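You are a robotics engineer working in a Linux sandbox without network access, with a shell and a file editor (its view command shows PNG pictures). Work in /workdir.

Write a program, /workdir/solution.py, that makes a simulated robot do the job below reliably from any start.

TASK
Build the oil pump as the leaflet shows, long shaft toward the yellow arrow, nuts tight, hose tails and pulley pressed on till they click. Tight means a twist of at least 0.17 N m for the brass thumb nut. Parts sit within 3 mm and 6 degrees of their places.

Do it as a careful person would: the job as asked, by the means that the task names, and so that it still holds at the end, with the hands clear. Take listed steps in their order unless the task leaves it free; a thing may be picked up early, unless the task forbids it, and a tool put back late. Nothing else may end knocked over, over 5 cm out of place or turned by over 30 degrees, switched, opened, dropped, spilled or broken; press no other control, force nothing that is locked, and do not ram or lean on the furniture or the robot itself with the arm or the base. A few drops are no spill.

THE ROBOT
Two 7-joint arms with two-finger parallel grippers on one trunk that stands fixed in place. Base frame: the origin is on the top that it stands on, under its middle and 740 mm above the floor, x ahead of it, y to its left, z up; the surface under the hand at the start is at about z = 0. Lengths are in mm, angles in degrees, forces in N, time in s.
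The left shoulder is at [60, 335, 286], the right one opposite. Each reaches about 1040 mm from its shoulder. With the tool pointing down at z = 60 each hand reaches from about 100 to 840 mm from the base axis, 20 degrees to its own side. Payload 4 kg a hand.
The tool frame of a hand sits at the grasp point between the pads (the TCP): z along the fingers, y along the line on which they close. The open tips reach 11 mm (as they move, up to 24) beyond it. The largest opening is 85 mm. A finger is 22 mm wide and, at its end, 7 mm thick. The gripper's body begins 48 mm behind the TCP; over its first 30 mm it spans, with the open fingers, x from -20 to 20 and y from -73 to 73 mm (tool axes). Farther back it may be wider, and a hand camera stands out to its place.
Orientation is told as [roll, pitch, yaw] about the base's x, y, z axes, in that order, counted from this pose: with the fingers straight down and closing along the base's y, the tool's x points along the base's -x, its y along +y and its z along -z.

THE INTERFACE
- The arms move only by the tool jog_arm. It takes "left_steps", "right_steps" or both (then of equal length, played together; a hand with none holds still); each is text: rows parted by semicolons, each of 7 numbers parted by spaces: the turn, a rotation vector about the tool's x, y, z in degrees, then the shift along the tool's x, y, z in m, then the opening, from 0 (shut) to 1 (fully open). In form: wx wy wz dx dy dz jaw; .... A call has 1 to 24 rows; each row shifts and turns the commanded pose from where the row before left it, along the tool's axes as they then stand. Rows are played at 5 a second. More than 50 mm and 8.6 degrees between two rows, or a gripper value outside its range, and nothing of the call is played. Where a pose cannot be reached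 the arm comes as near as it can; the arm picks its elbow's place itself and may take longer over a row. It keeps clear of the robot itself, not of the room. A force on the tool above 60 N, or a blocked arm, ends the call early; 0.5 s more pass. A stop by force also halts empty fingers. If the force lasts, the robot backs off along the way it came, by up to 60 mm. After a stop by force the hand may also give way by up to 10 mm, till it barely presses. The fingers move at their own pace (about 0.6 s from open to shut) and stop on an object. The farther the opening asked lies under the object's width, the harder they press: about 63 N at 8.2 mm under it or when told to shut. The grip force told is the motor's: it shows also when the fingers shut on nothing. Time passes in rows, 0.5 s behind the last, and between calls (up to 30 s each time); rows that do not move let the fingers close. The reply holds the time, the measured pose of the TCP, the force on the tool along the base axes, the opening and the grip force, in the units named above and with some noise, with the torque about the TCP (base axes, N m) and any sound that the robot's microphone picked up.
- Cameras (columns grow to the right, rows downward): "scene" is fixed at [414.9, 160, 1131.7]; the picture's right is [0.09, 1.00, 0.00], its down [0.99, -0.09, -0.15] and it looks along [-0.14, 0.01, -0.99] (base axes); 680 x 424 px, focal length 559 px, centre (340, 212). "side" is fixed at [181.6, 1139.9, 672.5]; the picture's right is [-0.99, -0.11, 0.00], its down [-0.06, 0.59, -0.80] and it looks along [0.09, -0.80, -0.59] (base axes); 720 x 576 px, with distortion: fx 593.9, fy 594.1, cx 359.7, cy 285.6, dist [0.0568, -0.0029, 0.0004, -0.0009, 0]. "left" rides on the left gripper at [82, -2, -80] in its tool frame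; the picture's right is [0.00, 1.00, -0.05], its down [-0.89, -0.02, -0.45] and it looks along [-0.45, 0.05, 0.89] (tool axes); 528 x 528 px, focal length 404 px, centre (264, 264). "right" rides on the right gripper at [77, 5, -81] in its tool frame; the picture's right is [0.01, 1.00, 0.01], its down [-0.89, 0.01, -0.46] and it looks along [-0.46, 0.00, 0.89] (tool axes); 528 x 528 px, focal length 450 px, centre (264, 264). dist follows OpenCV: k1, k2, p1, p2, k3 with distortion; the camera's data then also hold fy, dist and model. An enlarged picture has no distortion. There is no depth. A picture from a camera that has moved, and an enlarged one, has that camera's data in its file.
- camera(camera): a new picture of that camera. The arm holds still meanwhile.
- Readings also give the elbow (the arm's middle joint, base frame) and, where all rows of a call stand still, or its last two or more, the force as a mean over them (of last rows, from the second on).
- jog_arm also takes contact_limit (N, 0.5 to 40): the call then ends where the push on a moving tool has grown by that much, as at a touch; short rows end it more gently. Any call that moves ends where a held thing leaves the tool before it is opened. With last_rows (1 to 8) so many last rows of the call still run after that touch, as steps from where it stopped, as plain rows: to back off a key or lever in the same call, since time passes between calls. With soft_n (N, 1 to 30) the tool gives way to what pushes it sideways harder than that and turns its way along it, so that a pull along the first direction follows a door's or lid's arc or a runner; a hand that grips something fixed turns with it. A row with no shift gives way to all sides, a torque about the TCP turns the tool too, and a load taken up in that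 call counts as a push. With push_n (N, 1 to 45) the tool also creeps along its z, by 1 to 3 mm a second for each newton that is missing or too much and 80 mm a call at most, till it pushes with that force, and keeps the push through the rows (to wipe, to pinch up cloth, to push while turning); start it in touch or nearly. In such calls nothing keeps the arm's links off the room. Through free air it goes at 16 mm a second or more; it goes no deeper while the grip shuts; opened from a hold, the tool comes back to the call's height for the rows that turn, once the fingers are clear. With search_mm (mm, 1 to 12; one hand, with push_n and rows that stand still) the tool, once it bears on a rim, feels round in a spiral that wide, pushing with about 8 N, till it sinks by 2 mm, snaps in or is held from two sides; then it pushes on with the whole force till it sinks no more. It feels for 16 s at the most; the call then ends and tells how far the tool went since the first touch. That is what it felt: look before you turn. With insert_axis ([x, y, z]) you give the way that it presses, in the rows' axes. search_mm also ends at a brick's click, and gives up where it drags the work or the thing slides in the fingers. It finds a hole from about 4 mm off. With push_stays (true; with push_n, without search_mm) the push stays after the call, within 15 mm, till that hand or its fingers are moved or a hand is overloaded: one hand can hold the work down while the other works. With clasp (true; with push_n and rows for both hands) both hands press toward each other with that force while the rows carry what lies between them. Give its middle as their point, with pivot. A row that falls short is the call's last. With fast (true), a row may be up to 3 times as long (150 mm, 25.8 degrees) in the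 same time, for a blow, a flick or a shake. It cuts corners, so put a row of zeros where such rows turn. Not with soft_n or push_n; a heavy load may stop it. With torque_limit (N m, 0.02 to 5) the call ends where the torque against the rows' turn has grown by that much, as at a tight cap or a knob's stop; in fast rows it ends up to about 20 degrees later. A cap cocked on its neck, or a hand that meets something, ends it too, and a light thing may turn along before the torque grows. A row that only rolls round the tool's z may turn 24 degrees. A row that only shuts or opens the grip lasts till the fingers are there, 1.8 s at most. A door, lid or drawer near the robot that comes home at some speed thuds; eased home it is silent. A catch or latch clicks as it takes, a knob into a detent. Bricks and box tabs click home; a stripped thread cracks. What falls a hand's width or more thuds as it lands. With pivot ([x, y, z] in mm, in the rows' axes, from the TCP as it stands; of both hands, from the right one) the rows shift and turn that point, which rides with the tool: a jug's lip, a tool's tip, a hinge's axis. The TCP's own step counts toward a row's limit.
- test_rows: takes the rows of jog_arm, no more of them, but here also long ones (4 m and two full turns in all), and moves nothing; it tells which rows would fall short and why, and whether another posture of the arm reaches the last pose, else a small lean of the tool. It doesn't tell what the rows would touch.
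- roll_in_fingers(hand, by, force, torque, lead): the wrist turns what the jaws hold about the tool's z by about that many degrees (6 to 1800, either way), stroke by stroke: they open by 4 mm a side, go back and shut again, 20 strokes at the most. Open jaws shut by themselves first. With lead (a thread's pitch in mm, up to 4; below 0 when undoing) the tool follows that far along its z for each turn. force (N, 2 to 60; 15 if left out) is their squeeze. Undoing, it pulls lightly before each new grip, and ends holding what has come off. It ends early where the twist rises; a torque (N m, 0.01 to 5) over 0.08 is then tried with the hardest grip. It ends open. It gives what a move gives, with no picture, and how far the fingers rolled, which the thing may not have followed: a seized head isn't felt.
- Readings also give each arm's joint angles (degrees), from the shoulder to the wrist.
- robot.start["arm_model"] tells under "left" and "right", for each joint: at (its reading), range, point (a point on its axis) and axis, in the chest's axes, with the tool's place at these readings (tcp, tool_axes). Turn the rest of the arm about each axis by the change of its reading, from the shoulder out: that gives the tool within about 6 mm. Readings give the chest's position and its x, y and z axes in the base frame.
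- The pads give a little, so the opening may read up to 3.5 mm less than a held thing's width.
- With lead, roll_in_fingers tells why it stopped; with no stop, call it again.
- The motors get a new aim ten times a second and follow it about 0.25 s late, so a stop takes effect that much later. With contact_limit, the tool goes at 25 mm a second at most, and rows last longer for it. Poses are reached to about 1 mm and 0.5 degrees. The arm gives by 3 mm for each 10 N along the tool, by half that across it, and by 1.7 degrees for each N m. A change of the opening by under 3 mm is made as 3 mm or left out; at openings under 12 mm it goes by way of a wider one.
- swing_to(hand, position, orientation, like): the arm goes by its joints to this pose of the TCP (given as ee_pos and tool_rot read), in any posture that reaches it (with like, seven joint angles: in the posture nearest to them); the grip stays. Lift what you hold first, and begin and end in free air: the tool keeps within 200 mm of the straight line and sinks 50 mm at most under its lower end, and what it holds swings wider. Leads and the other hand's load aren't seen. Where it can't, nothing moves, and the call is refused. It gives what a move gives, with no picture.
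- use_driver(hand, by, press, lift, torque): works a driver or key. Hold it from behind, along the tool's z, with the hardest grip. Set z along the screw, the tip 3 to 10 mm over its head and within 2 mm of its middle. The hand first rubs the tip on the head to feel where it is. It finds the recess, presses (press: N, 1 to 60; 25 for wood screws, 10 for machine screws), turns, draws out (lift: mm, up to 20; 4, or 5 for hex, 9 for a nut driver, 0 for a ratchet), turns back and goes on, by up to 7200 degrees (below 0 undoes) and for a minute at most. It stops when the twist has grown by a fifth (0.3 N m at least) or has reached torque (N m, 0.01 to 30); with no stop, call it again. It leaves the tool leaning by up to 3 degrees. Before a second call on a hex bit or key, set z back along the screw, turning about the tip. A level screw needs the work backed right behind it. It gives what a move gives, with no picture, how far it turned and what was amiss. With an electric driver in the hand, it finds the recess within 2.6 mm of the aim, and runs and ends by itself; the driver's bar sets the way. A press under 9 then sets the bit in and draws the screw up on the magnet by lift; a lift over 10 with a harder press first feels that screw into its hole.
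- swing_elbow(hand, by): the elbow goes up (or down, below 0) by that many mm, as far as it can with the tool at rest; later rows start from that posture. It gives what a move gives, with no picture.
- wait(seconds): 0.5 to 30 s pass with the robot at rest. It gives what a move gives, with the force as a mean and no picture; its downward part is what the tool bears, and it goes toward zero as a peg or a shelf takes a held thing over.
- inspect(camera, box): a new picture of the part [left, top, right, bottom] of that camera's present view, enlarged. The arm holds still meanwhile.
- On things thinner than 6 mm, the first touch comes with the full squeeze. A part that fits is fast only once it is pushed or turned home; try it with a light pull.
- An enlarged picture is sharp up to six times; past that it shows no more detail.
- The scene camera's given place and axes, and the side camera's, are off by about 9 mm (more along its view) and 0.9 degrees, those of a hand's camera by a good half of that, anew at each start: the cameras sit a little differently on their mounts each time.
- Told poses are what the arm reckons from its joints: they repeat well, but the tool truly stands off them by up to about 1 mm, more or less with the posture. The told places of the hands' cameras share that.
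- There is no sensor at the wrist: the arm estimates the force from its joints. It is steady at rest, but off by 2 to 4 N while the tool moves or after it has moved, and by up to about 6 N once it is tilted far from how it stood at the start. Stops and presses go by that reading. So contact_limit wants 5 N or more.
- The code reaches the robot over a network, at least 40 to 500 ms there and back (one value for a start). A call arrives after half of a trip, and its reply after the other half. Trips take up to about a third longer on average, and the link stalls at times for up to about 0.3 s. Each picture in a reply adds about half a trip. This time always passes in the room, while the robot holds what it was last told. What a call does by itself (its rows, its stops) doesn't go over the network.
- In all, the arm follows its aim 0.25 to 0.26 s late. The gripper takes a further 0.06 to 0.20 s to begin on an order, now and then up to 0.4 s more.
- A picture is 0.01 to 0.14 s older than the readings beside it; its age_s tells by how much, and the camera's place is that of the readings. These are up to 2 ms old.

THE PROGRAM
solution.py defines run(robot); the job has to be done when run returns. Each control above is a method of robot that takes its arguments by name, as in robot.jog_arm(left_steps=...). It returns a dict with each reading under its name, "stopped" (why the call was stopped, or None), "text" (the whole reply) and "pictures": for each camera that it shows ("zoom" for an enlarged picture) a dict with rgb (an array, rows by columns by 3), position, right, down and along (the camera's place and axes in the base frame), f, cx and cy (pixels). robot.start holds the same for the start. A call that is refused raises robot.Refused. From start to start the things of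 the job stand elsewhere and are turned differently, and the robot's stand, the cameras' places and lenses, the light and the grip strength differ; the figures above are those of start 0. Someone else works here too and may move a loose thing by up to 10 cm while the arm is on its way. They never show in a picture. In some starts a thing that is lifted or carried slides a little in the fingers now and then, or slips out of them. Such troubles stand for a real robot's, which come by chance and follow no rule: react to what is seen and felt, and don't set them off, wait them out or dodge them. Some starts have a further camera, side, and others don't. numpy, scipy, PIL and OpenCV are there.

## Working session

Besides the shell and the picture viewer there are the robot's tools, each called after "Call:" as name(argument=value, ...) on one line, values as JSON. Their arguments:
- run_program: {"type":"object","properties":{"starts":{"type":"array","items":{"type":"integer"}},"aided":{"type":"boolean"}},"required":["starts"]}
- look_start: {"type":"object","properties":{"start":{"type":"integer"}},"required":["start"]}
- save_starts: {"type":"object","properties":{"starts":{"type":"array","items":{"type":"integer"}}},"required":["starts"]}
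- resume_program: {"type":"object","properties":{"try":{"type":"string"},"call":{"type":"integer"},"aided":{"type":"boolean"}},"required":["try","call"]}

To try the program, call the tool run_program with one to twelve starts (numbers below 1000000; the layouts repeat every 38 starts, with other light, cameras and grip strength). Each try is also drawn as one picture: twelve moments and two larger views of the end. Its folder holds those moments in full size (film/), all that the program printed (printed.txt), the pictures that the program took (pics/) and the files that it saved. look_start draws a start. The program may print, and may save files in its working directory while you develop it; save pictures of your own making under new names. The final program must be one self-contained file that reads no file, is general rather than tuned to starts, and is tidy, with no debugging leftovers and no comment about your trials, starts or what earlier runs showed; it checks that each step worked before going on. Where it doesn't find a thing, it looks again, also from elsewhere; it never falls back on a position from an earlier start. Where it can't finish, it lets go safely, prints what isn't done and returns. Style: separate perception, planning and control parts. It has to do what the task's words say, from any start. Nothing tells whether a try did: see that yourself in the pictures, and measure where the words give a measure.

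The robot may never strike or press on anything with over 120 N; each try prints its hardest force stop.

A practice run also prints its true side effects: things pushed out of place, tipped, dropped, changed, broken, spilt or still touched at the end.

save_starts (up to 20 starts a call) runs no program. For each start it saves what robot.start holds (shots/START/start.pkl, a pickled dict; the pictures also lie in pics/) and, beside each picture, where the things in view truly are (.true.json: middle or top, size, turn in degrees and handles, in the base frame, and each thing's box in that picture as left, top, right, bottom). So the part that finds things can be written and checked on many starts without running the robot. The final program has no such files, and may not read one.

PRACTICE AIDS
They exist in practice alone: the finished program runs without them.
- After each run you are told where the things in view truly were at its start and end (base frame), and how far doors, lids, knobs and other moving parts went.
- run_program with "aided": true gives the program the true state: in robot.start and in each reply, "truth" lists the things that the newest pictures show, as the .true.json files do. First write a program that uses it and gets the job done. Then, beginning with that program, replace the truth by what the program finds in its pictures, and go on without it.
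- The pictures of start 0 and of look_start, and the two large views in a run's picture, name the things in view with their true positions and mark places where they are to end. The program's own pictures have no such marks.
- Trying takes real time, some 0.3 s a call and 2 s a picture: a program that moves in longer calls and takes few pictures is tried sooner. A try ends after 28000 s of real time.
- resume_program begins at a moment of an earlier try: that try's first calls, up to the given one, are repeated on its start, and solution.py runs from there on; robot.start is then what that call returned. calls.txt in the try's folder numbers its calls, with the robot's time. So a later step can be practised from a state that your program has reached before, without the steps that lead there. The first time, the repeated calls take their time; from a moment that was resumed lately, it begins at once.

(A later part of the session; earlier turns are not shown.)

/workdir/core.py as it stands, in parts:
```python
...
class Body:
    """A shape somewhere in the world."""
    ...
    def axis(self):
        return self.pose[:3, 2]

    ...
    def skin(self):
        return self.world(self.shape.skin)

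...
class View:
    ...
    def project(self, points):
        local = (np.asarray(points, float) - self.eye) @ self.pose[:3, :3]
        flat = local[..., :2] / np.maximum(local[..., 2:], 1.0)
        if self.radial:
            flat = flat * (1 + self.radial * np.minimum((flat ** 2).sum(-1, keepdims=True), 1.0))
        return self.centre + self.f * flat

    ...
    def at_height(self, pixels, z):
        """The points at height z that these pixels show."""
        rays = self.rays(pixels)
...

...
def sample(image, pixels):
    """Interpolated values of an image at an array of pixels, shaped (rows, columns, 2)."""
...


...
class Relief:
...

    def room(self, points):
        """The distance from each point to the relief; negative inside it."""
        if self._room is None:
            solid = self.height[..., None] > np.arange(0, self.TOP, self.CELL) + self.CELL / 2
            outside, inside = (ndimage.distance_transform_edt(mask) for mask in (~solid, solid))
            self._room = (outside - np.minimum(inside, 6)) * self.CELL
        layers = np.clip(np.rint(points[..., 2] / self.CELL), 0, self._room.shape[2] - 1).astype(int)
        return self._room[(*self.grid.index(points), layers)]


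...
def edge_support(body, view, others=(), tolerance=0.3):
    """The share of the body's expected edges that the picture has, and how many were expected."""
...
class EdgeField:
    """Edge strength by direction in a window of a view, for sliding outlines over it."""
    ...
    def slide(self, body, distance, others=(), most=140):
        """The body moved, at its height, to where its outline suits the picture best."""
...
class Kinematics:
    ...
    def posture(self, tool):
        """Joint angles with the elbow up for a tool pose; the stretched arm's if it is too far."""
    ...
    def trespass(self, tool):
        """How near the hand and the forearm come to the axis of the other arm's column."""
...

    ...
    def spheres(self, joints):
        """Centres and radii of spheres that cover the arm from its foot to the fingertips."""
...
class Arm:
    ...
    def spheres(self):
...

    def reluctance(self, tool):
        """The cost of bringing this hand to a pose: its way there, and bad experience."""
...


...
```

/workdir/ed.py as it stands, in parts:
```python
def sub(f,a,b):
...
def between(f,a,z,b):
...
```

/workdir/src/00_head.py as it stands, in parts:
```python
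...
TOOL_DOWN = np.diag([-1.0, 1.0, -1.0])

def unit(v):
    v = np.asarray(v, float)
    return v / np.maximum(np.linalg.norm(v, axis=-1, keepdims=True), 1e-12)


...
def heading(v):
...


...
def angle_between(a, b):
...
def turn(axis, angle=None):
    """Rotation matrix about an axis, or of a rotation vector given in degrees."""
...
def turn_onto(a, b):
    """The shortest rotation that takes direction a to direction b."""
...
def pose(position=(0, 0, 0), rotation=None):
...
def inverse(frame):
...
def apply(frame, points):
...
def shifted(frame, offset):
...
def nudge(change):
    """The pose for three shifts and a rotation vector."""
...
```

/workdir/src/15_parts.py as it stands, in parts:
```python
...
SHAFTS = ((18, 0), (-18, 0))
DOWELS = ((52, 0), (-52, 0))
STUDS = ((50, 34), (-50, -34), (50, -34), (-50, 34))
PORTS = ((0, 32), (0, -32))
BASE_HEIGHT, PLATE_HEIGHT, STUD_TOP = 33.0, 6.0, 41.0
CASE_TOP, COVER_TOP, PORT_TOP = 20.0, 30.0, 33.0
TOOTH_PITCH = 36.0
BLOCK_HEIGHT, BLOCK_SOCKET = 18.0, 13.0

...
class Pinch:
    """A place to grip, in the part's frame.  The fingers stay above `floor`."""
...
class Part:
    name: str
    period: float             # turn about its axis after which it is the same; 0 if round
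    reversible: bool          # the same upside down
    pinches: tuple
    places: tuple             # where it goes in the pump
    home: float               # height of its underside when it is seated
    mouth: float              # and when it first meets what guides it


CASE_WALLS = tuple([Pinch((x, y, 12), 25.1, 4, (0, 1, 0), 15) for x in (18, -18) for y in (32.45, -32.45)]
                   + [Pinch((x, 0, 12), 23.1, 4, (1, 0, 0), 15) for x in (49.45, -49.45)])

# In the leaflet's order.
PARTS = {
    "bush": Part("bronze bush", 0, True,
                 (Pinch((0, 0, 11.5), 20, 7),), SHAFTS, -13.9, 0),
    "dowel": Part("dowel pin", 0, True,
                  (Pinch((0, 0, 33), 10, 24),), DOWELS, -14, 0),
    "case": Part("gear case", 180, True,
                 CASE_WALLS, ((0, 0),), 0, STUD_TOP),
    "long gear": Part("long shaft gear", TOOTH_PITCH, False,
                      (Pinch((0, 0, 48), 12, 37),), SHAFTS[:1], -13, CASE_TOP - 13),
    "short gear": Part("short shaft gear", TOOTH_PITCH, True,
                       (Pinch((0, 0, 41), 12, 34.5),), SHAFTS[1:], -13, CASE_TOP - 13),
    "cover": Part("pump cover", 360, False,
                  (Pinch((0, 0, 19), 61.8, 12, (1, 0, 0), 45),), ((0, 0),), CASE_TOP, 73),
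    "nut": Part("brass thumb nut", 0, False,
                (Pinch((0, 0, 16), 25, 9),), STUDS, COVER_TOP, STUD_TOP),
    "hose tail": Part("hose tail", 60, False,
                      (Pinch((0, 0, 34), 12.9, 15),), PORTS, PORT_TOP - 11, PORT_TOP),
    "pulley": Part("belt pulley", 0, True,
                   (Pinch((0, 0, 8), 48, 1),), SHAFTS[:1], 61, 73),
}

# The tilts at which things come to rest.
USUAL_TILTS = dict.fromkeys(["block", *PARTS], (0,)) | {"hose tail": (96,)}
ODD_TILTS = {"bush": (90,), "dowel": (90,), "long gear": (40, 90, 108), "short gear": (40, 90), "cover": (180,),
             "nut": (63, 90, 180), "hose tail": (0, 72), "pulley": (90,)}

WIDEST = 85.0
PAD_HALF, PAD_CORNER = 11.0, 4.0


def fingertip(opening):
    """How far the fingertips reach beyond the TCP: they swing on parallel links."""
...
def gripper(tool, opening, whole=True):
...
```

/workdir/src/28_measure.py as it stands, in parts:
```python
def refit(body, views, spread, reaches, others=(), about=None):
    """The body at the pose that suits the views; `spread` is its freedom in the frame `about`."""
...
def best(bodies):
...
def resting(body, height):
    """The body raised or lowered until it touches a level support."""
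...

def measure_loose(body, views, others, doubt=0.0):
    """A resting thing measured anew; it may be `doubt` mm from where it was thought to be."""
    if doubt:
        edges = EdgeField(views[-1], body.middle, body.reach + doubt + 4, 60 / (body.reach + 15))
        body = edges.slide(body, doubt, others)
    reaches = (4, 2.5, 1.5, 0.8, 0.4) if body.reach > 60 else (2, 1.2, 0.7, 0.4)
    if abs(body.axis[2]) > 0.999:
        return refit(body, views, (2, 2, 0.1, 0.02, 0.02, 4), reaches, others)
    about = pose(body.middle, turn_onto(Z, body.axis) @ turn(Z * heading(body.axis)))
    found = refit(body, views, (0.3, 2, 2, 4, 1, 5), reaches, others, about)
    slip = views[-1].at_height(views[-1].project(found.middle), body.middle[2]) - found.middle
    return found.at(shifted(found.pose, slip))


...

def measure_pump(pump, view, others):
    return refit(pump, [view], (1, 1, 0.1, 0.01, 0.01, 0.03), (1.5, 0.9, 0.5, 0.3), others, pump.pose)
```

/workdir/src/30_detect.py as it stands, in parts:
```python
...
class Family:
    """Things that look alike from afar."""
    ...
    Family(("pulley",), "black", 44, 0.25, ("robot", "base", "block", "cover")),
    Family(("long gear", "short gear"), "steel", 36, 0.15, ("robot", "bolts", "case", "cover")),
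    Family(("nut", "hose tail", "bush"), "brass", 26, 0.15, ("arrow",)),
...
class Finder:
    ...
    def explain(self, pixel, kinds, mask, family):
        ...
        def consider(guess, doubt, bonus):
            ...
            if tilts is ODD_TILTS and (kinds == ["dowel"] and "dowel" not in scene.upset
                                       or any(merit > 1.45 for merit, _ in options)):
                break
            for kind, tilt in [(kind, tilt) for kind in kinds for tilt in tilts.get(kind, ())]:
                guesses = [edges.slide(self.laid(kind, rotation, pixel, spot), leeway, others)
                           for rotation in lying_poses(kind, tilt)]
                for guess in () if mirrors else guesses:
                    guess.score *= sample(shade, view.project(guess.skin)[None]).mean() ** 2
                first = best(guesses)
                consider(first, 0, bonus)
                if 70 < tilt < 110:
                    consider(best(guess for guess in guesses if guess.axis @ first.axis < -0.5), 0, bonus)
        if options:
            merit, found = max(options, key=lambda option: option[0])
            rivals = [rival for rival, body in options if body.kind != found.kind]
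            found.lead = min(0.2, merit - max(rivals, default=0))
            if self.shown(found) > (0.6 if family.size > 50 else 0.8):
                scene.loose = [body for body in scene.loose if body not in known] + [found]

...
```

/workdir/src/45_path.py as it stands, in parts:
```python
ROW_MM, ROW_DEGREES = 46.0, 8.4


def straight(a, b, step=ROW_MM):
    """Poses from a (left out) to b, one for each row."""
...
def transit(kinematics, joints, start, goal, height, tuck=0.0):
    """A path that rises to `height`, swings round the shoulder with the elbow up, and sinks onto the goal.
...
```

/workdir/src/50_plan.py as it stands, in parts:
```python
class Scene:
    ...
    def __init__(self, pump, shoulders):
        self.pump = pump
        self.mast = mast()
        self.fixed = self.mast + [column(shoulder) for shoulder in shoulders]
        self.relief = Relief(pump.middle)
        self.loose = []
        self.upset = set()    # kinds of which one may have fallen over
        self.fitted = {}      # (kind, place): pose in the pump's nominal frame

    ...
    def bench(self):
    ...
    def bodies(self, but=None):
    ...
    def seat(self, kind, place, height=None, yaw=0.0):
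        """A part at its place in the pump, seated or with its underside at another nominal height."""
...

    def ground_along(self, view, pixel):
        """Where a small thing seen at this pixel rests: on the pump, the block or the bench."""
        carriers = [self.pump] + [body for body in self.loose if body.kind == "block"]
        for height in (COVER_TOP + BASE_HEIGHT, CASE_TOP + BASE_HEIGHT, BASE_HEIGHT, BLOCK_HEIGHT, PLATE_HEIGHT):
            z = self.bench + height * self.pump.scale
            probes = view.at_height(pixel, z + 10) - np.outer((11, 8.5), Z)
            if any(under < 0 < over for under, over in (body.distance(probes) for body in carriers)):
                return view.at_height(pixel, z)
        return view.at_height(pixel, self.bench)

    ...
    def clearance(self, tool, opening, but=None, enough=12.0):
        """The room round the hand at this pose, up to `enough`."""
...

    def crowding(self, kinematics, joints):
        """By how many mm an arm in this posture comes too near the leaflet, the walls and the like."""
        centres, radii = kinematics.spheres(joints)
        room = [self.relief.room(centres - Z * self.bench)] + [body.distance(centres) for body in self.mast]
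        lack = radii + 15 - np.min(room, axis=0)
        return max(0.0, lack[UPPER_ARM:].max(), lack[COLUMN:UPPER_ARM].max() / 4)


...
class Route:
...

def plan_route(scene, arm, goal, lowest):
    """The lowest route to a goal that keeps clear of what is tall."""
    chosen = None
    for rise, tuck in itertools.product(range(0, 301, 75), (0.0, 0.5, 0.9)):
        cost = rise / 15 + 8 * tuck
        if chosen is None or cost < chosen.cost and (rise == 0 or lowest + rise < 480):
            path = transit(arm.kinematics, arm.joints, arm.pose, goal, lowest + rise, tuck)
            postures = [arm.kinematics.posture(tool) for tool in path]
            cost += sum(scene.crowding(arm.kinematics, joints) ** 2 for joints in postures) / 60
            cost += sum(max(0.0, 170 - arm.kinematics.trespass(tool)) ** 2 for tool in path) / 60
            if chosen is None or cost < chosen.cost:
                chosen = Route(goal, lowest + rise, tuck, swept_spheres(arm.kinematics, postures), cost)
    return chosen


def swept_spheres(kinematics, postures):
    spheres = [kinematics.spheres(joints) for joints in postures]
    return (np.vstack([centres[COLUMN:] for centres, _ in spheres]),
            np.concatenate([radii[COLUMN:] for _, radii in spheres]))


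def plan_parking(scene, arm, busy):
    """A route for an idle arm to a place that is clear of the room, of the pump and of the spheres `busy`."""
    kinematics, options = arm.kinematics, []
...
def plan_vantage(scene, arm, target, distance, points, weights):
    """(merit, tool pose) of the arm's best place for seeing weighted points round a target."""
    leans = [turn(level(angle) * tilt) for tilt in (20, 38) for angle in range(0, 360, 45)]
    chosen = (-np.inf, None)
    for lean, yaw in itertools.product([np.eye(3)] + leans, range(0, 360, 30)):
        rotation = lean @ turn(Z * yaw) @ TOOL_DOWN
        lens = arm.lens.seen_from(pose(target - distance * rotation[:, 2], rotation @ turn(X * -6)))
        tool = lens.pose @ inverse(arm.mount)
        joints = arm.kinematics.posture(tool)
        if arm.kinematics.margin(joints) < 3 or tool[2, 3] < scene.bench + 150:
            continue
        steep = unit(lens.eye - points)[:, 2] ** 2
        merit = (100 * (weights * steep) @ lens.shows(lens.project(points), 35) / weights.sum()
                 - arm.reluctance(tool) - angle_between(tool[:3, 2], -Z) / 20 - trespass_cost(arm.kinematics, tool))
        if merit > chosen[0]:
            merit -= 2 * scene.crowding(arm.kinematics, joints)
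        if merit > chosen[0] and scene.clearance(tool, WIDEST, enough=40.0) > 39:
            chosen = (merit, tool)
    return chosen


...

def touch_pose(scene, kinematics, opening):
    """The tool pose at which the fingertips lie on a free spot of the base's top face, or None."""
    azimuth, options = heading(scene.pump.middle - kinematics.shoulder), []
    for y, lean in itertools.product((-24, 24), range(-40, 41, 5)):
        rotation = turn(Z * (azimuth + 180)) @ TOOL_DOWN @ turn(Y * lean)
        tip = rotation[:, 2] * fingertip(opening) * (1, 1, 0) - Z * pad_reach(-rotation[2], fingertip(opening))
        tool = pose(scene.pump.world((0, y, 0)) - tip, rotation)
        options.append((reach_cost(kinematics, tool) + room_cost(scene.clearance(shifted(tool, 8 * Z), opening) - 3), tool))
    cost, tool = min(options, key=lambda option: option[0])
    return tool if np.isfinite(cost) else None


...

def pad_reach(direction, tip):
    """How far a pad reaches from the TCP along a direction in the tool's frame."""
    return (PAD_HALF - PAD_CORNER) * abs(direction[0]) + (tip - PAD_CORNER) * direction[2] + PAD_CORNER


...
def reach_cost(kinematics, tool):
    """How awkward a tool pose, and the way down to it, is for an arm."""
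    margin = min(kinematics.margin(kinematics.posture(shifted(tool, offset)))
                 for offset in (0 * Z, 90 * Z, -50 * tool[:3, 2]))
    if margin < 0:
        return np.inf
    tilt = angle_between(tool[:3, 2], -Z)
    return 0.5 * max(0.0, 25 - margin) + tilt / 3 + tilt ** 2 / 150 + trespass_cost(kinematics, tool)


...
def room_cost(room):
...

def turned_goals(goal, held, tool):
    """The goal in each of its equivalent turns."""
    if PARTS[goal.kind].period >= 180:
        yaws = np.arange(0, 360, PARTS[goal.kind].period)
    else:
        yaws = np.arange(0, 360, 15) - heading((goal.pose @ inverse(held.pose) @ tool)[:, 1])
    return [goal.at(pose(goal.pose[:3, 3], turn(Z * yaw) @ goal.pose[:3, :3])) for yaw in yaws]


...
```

```bash
cd /workdir && cat /tmp/d3f.txt | cut -c1-150
python3 - <<'E'
from ed import *
# ---------------- parts
between('src/15_parts.py','''    mouth: float              # and when it first meets what guides it
''','# The tilts at which','''    mouth: float              # and when it first meets what guides it
    crowns: tuple             # points on its top to press on, in its own frame
    fit: str                  # "loose", "tight", "snap" or "thread"

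    @property
    def release(self):
        """The height down to which the fingers can take it."""
        return max(self.home, 1 - self.pinches[0].floor)


CASE_WALLS = tuple([Pinch((x, y, 12), 25.1, 4, (0, 1, 0), 15) for x in (18, -18) for y in (32.45, -32.45)]
                   + [Pinch((x, 0, 12), 23.1, 4, (1, 0, 0), 15) for x in (49.45, -49.45)])

# In the leaflet's order.
PARTS = {
    "bush": Part("bronze bush", 0, True, (Pinch((0, 0, 11.5), 20, 7),),
                 SHAFTS, -13.9, 0, ((0, 0, 13.9),), "tight"),
    "dowel": Part("dowel pin", 0, True, (Pinch((0, 0, 33), 10, 24),),
                  DOWELS, -14, 0, ((0, 0, 42),), "tight"),
    "case": Part("gear case", 180, True, CASE_WALLS,
                 ((0, 0),), 0, STUD_TOP, ((20, 32, 20), (-20, -32, 20)), "loose"),
    "long gear": Part("long shaft gear", TOOTH_PITCH, False, (Pinch((0, 0, 48), 12, 37),),
                      SHAFTS[:1], -13, CASE_TOP - 13, ((0, 0, 86),), "loose"),
    "short gear": Part("short shaft gear", TOOTH_PITCH, True, (Pinch((0, 0, 41), 12, 34.5),),
                       SHAFTS[1:], -13, CASE_TOP - 13, ((0, 0, 45.9),), "loose"),
    "cover": Part("pump cover", 360, False, (Pinch((0, 0, 19), 61.8, 12, (1, 0, 0), 45),),
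                  ((0, 0),), CASE_TOP, 73, ((-18, 0, 25.8),), "loose"),
    "nut": Part("brass thumb nut", 0, False, (Pinch((0, 0, 16), 25, 9),),
                STUDS, COVER_TOP, STUD_TOP, ((0, 0, 20.9),), "thread"),
    "hose tail": Part("hose tail", 60, False, (Pinch((0, 0, 34), 12.9, 15),),
                      PORTS, PORT_TOP - 11, PORT_TOP, ((0, 0, 42.4),), "snap"),
    "pulley": Part("belt pulley", 0, True, (Pinch((0, 0, 8), 48, 1),),
                   SHAFTS[:1], 61, 73, ((0, 0, 16),), "snap"),
}

''')
# ---------------- measure
between('src/28_measure.py','def measure_loose','def measure_pump','''def overturned(body, axis):
    """The body turned by half a turn about one of its own axes, through its middle."""
    middle = pose(body.shape.middle * body.scale)
    return body.at(body.pose @ middle @ pose(rotation=turn(axis * 180)) @ inverse(middle))


def is_upright(body):
    return abs(body.axis[2]) > 0.999


def measure_loose(body, views, others, doubt=0.0):
    """A resting thing measured anew; it may be `doubt` mm from where it was thought to be."""
    if doubt:
        edges = EdgeField(views[-1], body.middle, body.reach + doubt + 4, 60 / (body.reach + 15))
        body = edges.slide(body, doubt, others)
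    reaches = (4, 2.5, 1.5, 0.8, 0.4) if body.reach > 60 else (2, 1.2, 0.7, 0.4)
    if is_upright(body):
        return refit(body, views, (2, 2, 0.1, 0.02, 0.02, 4), reaches, others)
    about = pose(body.middle, turn_onto(Z, body.axis) @ turn(Z * heading(body.axis)))
    found = refit(body, views, (0.3, 2, 2, 4, 1, 5), reaches, others, about)
    slip = views[-1].at_height(views[-1].project(found.middle), body.middle[2]) - found.middle
    return found.at(shifted(found.pose, slip))


def recognise(body, view, others):
    """What a close view shows in the place of a body seen from afar: that, or what is easily taken for it."""
    floor = body.skin[:, 2].min()
    guesses = [body]
    if body.kind in GEARS:
        guesses = [resting(Body(kind, body.pose, body.scale), floor) for kind in GEARS]
    elif body.kind == "cover":
        guesses.append(overturned(body, Z))
    elif body.kind == "nut" and is_upright(body):
        guesses.append(overturned(body, X))
    elif body.kind == "hose tail":
        guesses.append(resting(body.at(body.pose @ pose(rotation=turn(Z * 30))), floor))
    found = best(measure_loose(guess, [view], others, 9) for guess in guesses)
    propped = refit(found, [view], (3, 3, 3, 6, 6, 6), (2, 1.5, 1, 0.7, 0.4), others)
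    distance, angle = np.linalg.norm(propped.middle - found.middle), angle_between(propped.axis, found.axis)
    if propped.score > found.score + 0.08 and (distance > 3 or angle > 4):
        return propped
    found.score = max(found.score, propped.score)
    return found


def measure_held(body, view, others, tool, may_have_slid):
    """A part in the fingers measured anew: it can slide and turn between the pads."""
    pads = tool @ pose(17 * Z)

    def fitted(guess):
        return refit(guess, [view], (2, 1, 2, 0.5, 3, 3), (2.5, 1.5, 0.8, 0.4, 0.25), others, pads)

    found = fitted(body)
    if not may_have_slid:
        return found
    step = 240 / (body.reach + 10)
    slides = itertools.product(range(-9, 10, 3), range(-4, 13, 4), np.arange(-3, 4) * step)
    guesses = [body.at(pads @ nudge((x, 0, z, 0, pitch, 0)) @ inverse(pads) @ body.pose) for x, z, pitch in slides]
    guesses.sort(key=lambda guess: -edge_support(guess, view, others, 1.0)[0])
    slid = best(map(fitted, guesses[:6]))
    return slid if slid.score > found.score + 0.06 else found


def measure_seated(seat, view, others):
    """The part that is seen on its seat or on its way into it."""
    part = PARTS[seat.kind]
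    spins = (0, 20, 40) if seat.kind == "hose tail" else (0,)
    options = []
    for rise, spin in itertools.product(np.arange(0, min(part.mouth - part.home, 25), 3.0), spins):
        guess = seat.at(seat.pose @ pose(rise * Z, turn(Z * spin)))
        options.append(refit(guess, [view], (0.15, 0.15, 2, 0.5, 0.5, 4), (2, 1.2, 0.7, 0.4), others, guess.pose))
    found = best(options)
    return found if found.score > best(options[:len(spins)]).score + 0.05 else best(options[:len(spins)])


def is_bronze(view, points):
    """Whether the view shows metal rather than green paint at most of these points."""
    red, green, _ = sample(view.rgb, view.project(points)[None])[0].astype(float).T
    return np.mean(red > green) > 0.6


''')
sub('src/15_parts.py','TOOTH_PITCH = 36.0\n','GEARS, TOOTH_PITCH = ("long gear", "short gear"), 36.0\n')
sub('src/30_detect.py','Family(("long gear", "short gear"), "steel"','Family(GEARS, "steel"')
# ---------------- plan
f='src/50_plan.py'
sub(f,'''        self.fitted = {} ''','''        self.doubts = []      # places where a part was expected and not got
        self.fitted = {} ''')
sub(f,'''    def ground_along(''','''    def doubted(self, body):
        return sum(np.linalg.norm(body.middle - place) < 15 for place in self.doubts)

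    def knows_all(self, kind):
        return sum(body.kind == kind and self.doubted(body) < 2 for body in self.loose) >= self.lacks(kind)

    def ground_along(''')
sub(f,'''    def crowding(self, kinematics, joints):
        """By how many mm an arm in this posture comes too near the leaflet, the walls and the like."""
        centres, radii = kinematics.spheres(joints)
        room = [self.relief.room(centres - Z * self.bench)] + [body.distance(centres) for body in self.mast]
        lack = radii + 15 - np.min(room, axis=0)
''','''    def room(self, points):
        """Each point's distance from the leaflet, the mast, the walls and the like."""
        return np.min([self.relief.room(points - Z * self.bench)] + [body.distance(points) for body in self.mast], 0)

    def crowding(self, kinematics, joints):
        """By how many mm an arm in this posture lacks room."""
        centres, radii = kinematics.spheres(joints)
        lack = radii + 15 - self.room(centres)
''')
between(f,'def plan_route','def swept_spheres','''def plan_route(scene, arm, goal, lowest):
    """The lowest route to a goal that passes over the parts and keeps clear of what is tall."""
    load = arm.load.body.skin[::5] if arm.load else np.zeros((1, 3))
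    carried = np.vstack([gripper(pose(), arm.jaw).skin, load])
    path = transit(arm.kinematics, arm.joints, arm.pose, goal, lowest)
    hang = max(-(carried @ tool[2, :3]).min() for tool in path)
    lowest = max(lowest, max(body.skin[:, 2].max() for body in [scene.pump] + scene.loose) + 15 + hang)
    chosen = None
    for rise, tuck in itertools.product(range(0, 301, 75), (0.0, 0.5, 0.9)):
        cost = rise / 15 + 8 * tuck
        if chosen is None or cost < chosen.cost and (rise == 0 or lowest + rise < 480):
            path = transit(arm.kinematics, arm.joints, arm.pose, goal, lowest + rise, tuck)
            postures = [arm.kinematics.posture(tool) for tool in path]
            for tool, joints in zip(path, postures):
                lacks = (scene.crowding(arm.kinematics, joints), 170 - arm.kinematics.trespass(tool),
                         25 - scene.room(apply(tool, load)).min())
                cost += (np.maximum(lacks, 0) ** 2).sum() / 60
            if chosen is None or cost < chosen.cost:
                chosen = Route(goal, lowest + rise, tuck, swept_spheres(arm.kinematics, postures), cost)
    return chosen


''')
sub(f,'''            merit -= 2 * scene.crowding(arm.kinematics, joints)
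''','''            crowding = scene.crowding(arm.kinematics, joints)
            merit -= 2 * crowding if crowding < 25 else np.inf
''')
between(f,'def touch_pose','def pad_reach','''def plan_touch(scene, arm, points, opening):
    """(cost, tool pose) of the arm's best way to lay its fingertips on one of these points of the pump."""
    tip, options = fingertip(opening), []
    for point, spin, lean in itertools.product(points, range(0, 360, 30), range(-40, 41, 10)):
        rotation = turn(Z * (heading(point - arm.kinematics.shoulder) + spin)) @ TOOL_DOWN @ turn(Y * lean)
        corner = (-np.sign(rotation[2, 0].round(3)) * (PAD_HALF - PAD_CORNER), 0, tip - PAD_CORNER)
        tool = pose(point + PAD_CORNER * Z - rotation @ corner, rotation)
        options.append((reach_cost(arm.kinematics, tool) + arm.reluctance(tool) + abs(lean) / 2, tool))
    chosen = (np.inf, None)
    for cost, tool in sorted(options, key=first):
        if cost + room_cost(9) >= chosen[0]:
            break
        cost += room_cost(scene.clearance(shifted(tool, 8 * Z), opening) - 3) + crowding_cost(scene, arm, tool)
        chosen = min(chosen, (cost, tool), key=first)
    return chosen


''')
sub(f,'for offset in (0 * Z, 90 * Z, -50 * tool[:3, 2]))','for offset in (0 * Z, HOVER * Z, -HOVER * tool[:3, 2]))')
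between(f,'def turned_goals',None,'''def crowding_cost(scene, arm, tool):
    crowding = scene.crowding(arm.kinematics, arm.kinematics.posture(tool))
    return crowding / 3 + crowding ** 2 / 100


def hovering(tool):
    return tool @ pose(-HOVER * Z)


@dataclass
class Grasp:
    cost: float
    arm: object = None
    body: Body = None
    tool: np.ndarray = None   # the tool's pose when it grips
    width: float = 0.0
    opening: float = WIDEST


class GraspPlanner:
    """Chooses how to take one loose part, and where to put it: on its seat, or first elsewhere on the bench.

    A choice of goals is a function of the part and the tool's pose on it.  It gives pairs of
    the part at a goal and a function that tells the cost of what then remains to be done.
    """

    def __init__(self, scene, arms, moving, place):
        self.scene, self.arms, self.moving, self.place = scene, arms, moving, place
        self.part = PARTS[moving.kind]
        self._release_costs, self._onward_costs = {}, {}

    def seat_goals(self, body, tool):
        if self.part.fit == "thread" and angle_between(tool[:3, 2], -body.axis) > 4:
            return []
        if self.part.period >= 180:
            yaws = np.arange(0, 360, self.part.period)
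        else:
            yaws = np.arange(0, 360, 15) - heading(body.pose[:3, :3].T @ tool[:3, 1])
        return [(self.scene.seat(body.kind, self.place, self.part.release, yaw), float) for yaw in yaws]

    def bench_goals(self, body, tool):
        known = np.array(USUAL_TILTS[body.kind] + ODD_TILTS.get(body.kind, ()))
        now = known[abs(known - angle_between(self.moving.axis, Z)).argmin()]
        tilts = {*USUAL_TILTS[body.kind], now} | ({90} & set(known) if now == 180 else set())
        roll = 90 - heading(body.pose[:3, :3].T @ tool[:3, 1])
        goals = []
        for spot, tilt, yaw, side in itertools.product(self.spots, tilts, range(0, 360, 30), (0, 180)):
            goal = body.at(pose(spot, turn(Z * yaw) @ turn(Y * tilt) @ turn(Z * (roll + side))))
            goal = resting(goal.at(shifted(goal.pose, spot - goal.middle)), self.scene.bench)
            key = (*spot, tilt, yaw if tilt % 180 else (yaw + roll + side) // 45 if self.part.period >= 180 else 0)
            goals.append((goal, functools.partial(self.onward_cost, goal, key)))
        return goals

    @functools.cached_property
    def spots(self):
        """Free places on the bench: one handy for each arm, and two for both."""
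        scene, relief, spots = self.scene, self.scene.relief, []
        room = ndimage.distance_transform_edt(relief.bare)[relief.bare] * relief.CELL
        points = relief.grid.points(scene.bench)[relief.bare]
        for body in scene.bodies(self.moving):
            room = np.minimum(room, body.distance(points + 4 * Z))
        room -= self.moving.reach
        cost = np.where(room > 15, 2500 / np.clip(room, 15, 110), np.inf)
        for end in (self.moving.middle, scene.pump.middle):
            cost += np.linalg.norm(points - end, axis=1) / 60
        for arms in [[arm] for arm in self.arms] + [self.arms] * 2:
            stretch = [abs(np.linalg.norm((points - arm.kinematics.shoulder)[:, :2], axis=1) - 480) for arm in arms]
            choice = (cost + (np.max(stretch, axis=0) / 35) ** 2).argmin()
            if np.isfinite(cost[choice]):
                spots.append(points[choice])
                cost[np.linalg.norm(points - points[choice], axis=1) < 70] = np.inf
        return spots

    def onward_cost(self, goal, key):
        """The cost of seating the part from a place on the bench; high, and more for more tilt, if it cannot be."""
        if key not in self._onward_costs:
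            self._onward_costs[key] = min(self.grasp(goal, self.seat_goals).cost, 300 + 3 * angle_between(goal.axis, Z))
        return self._onward_costs[key]

    def release_cost(self, arm, tool, width):
        key = (arm.hand, *np.rint(tool[:3, 3] / 2), *np.rint(tool[:3, :3].ravel() * 20))
        if key not in self._release_costs:
            spin = arm.kinematics.posture(tool)[6] * arm.kinematics.signs[6]
            cost = reach_cost(arm.kinematics, tool) + arm.distrust(tool)
            cost += abs(spin + STROKE / 2) / 8 if self.part.fit == "thread" else abs(spin) / 40
            if np.isfinite(cost):
                cost += room_cost(self.scene.clearance(shifted(tool, 4 * Z), width + 8, self.moving, 4.0))
                cost += crowding_cost(self.scene, arm, tool)
            self._release_costs[key] = cost
        return self._release_costs[key]

    def destination(self, arm, body, tool, width, goals):
        """(cost, goal) of the best goal for a part held in this way."""
        hold, chosen = inverse(body.pose) @ tool, (np.inf, None)
        for goal, onward in goals(body, tool):
            cost = self.release_cost(arm, goal.pose @ hold, width)
            if cost < chosen[0]:
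                chosen = min(chosen, (cost + onward(), goal), key=first)
        return chosen

    def approach(self, tool, width):
        """(cost, opening) of the best way for the fingers to get round the part."""
        options = []
        for slack, dearer in ((7, 0), (4, 3), (2, 12)):
            opening = min(WIDEST, width + 2 * slack)
            swept = tool @ pose(Z * (fingertip(width) - fingertip(opening)))
            options.append((room_cost(self.scene.clearance(swept, opening, self.moving)) + dearer, opening))
            if options[0][0] < room_cost(6):
                break
        return min(options)

    def grasp(self, body, goals):
        """The best grasp that takes the part to one of the goals; its cost is infinite if there is none."""
        ways = [body]
        if self.part.reversible:
            ways = [way for way in (body, overturned(body, X)) if way.axis[2] > -0.3]
        options = [Grasp(cost + reach_cost(arm.kinematics, tool) + arm.reluctance(tool), arm, way, tool, width)
                   for way in ways for tool, width, cost in pinch_poses(way) for arm in self.arms]
        chosen = Grasp(np.inf)
        for grasp in sorted(options, key=lambda option: option.cost):
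            if grasp.cost + room_cost(12) + room_cost(4) >= chosen.cost:
                break
            extra, grasp.opening = self.approach(grasp.tool, grasp.width)
            grasp.cost += extra + max(crowding_cost(self.scene, grasp.arm, tool)
                                      for tool in (grasp.tool, hovering(grasp.tool)))
            if grasp.cost + room_cost(4) < chosen.cost:
                grasp.cost += self.destination(grasp.arm, grasp.body, grasp.tool, grasp.width, goals)[0]
                chosen = min(chosen, grasp, key=lambda option: option.cost)
        return chosen


''')
sub('src/00_head.py','def unit(v):','''def first(option):
    return option[0]


def unit(v):''')
import re
for g in ('src/50_plan.py','src/70_cell.py','src/30_detect.py'):
    s=open(g).read()
    if 'detect' in g: s=s.replace('first = best(guesses)','likeliest = best(guesses)').replace('consider(first,','consider(likeliest,').replace('@ first.axis','@ likeliest.axis')
    s=s.replace('key=lambda option: option[0]','key=first').replace('key=lambda result: result[0])','key=first)'); open(g,'w').write(s)
sub('src/45_path.py','ROW_MM, ROW_DEGREES = 46.0, 8.4\n','''ROW_MM, ROW_DEGREES = 46.0, 8.4
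HOVER = 90.0              # how far behind a grasp the hand stops to look
STROKE = 160.0            # of the wrist, when it turns a nut
''')
E
grep -n "first" src/*.py | grep -v "key=first" | grep -v '"""' | grep -v "#"
```

```text
[44, 32, 25, 28, 37, 80, 22, 24, 46, 22, 31, 42]
block 18 score [0.32 0.61 0.85] fill [0.9  0.93 0.98] ground 0.58
bush 48 score [0.52 0.57 0.66] fill [0.54 0.67 0.8 ] ground 0.59
dowel 26 score [0.34 0.36 0.48] fill [0.14 0.18 0.3 ] ground 0.98
case 27 score [0.67 0.69 0.88] fill [0.6  0.62 0.67] ground 0.6
long gear 20 score [0.47 0.52 0.62] fill [0.52 0.6  0.74] ground 0.65
short gear 20 score [0.43 0.51 0.65] fill [0.32 0.45 0.78] ground 0.8
cover 21 score [0.57 0.59 0.67] fill [0.86 0.86 0.89] ground 0.73
nut 107 score [0.46 0.59 0.67] fill [0.32 0.94 0.98] ground 0.73
hose tail 48 score [0.35 0.37 0.48] fill [0.87 0.9  0.95] ground 0.81
pulley 27 score [0.55 0.69 0.77] fill [0.89 0.95 0.99] ground 0.76
24
2 1 dowel 0.33 [0.65 0.21 0.   0.58] near hose tail 340 96 [ 608. -644.   12.] 0
2 3 short gear 0 0 MISSED [840. 502.] 4
3 0 short gear 0 0 MISSED [661. 210.] 18
5 0 short gear 0 0 MISSED [991. 512.] 37
10 4 dowel 0 0 MISSED [695. 873.] 28
10 4 dowel 0 0 MISSED [608. 858.] 29
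11 0 hose tail 0 0 MISSED [607. 324.] 12
11 2 hose tail 0.33 [0.98 0.92 0.   0.89] near hose tail 6 0 [ 363. -113.   -1.] 96
11 3 dowel 0 0 MISSED [857.  25.] 37
11 4 dowel 0 0 MISSED [346. 740.] 27
13 6 long gear 0.43 [0.96 0.45 0.01 0.84] near short gear 20 0 [ 163. -706.   41.] 0
18 3 dowel 0 0 MISSED [ 55. 696.] 34
19 3 dowel 0 0 MISSED [119.  57.] 18
19 6 dowel 0 0 MISSED [781. 972.] 36
19 6 dowel 0 0 MISSED [729. 925.] 33
24 3 cover 0.39 [1.   0.66 0.14 0.94] near cover 23 180 [331. 299.   5.] 180
24 4 dowel 0 0 MISSED [130. 439.] 19
24 4 dowel 0 0 MISSED [132. 362.] 23
24 6 dowel 0 0 MISSED [87. 27.] 24
25 1 long gear 0.48 [0.98 0.49 0.01 0.92] near short gear 19 0 [346.  66.  39.] 0
25 6 dowel 0 0 MISSED [312. 763.] 37
34 2 dowel 0.33 [0.92 0.23 0.   0.97] near long gear 30 0 [407. 106.  12.] 0
36 3 long gear 0 0 MISSED [991. 107.] 29
36 5 dowel 0 0 MISSED [268. 142.] 22
src/00_head.py:27:def first(option):
src/10_shape.py:47:        self.firsts.append(len(self.planes))
src/10_shape.py:71:        self.firsts += [len(self.planes) + first for first in other.firsts]
src/10_shape.py:72:        self.rims += [len(self.skin) + first for first in other.rims]
src/10_shape.py:98:        enter = np.maximum.reduceat(np.where(speed < 0, crossing, 0), self.firsts, axis=1)
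src/10_shape.py:99:        leave = np.minimum.reduceat(np.where(speed > 0, crossing, 1), self.firsts, axis=1)
src/10_shape.py:105:        return np.maximum.reduceat(beyond, self.firsts, axis=1).min(1)
src/45_path.py:33:    first, last = raised(start, height), raised(goal, height)
src/45_path.py:34:    begin, end = kinematics.posture(first), kinematics.posture(last)
src/45_path.py:38:    offsets = [inverse(kinematics.forward(q)[0]) @ p for q, p in ((begin, first), (end, last))]
src/45_path.py:42:        line = first[2, 3] + share * (last[2, 3] - first[2, 3])
src/60_arm.py:37:        for first in range(0, len(poses), 24):
src/60_arm.py:39:            for a, b in itertools.pairwise([poses[first - 1] if first else self.pose] + poses[first:first + 24]):
```

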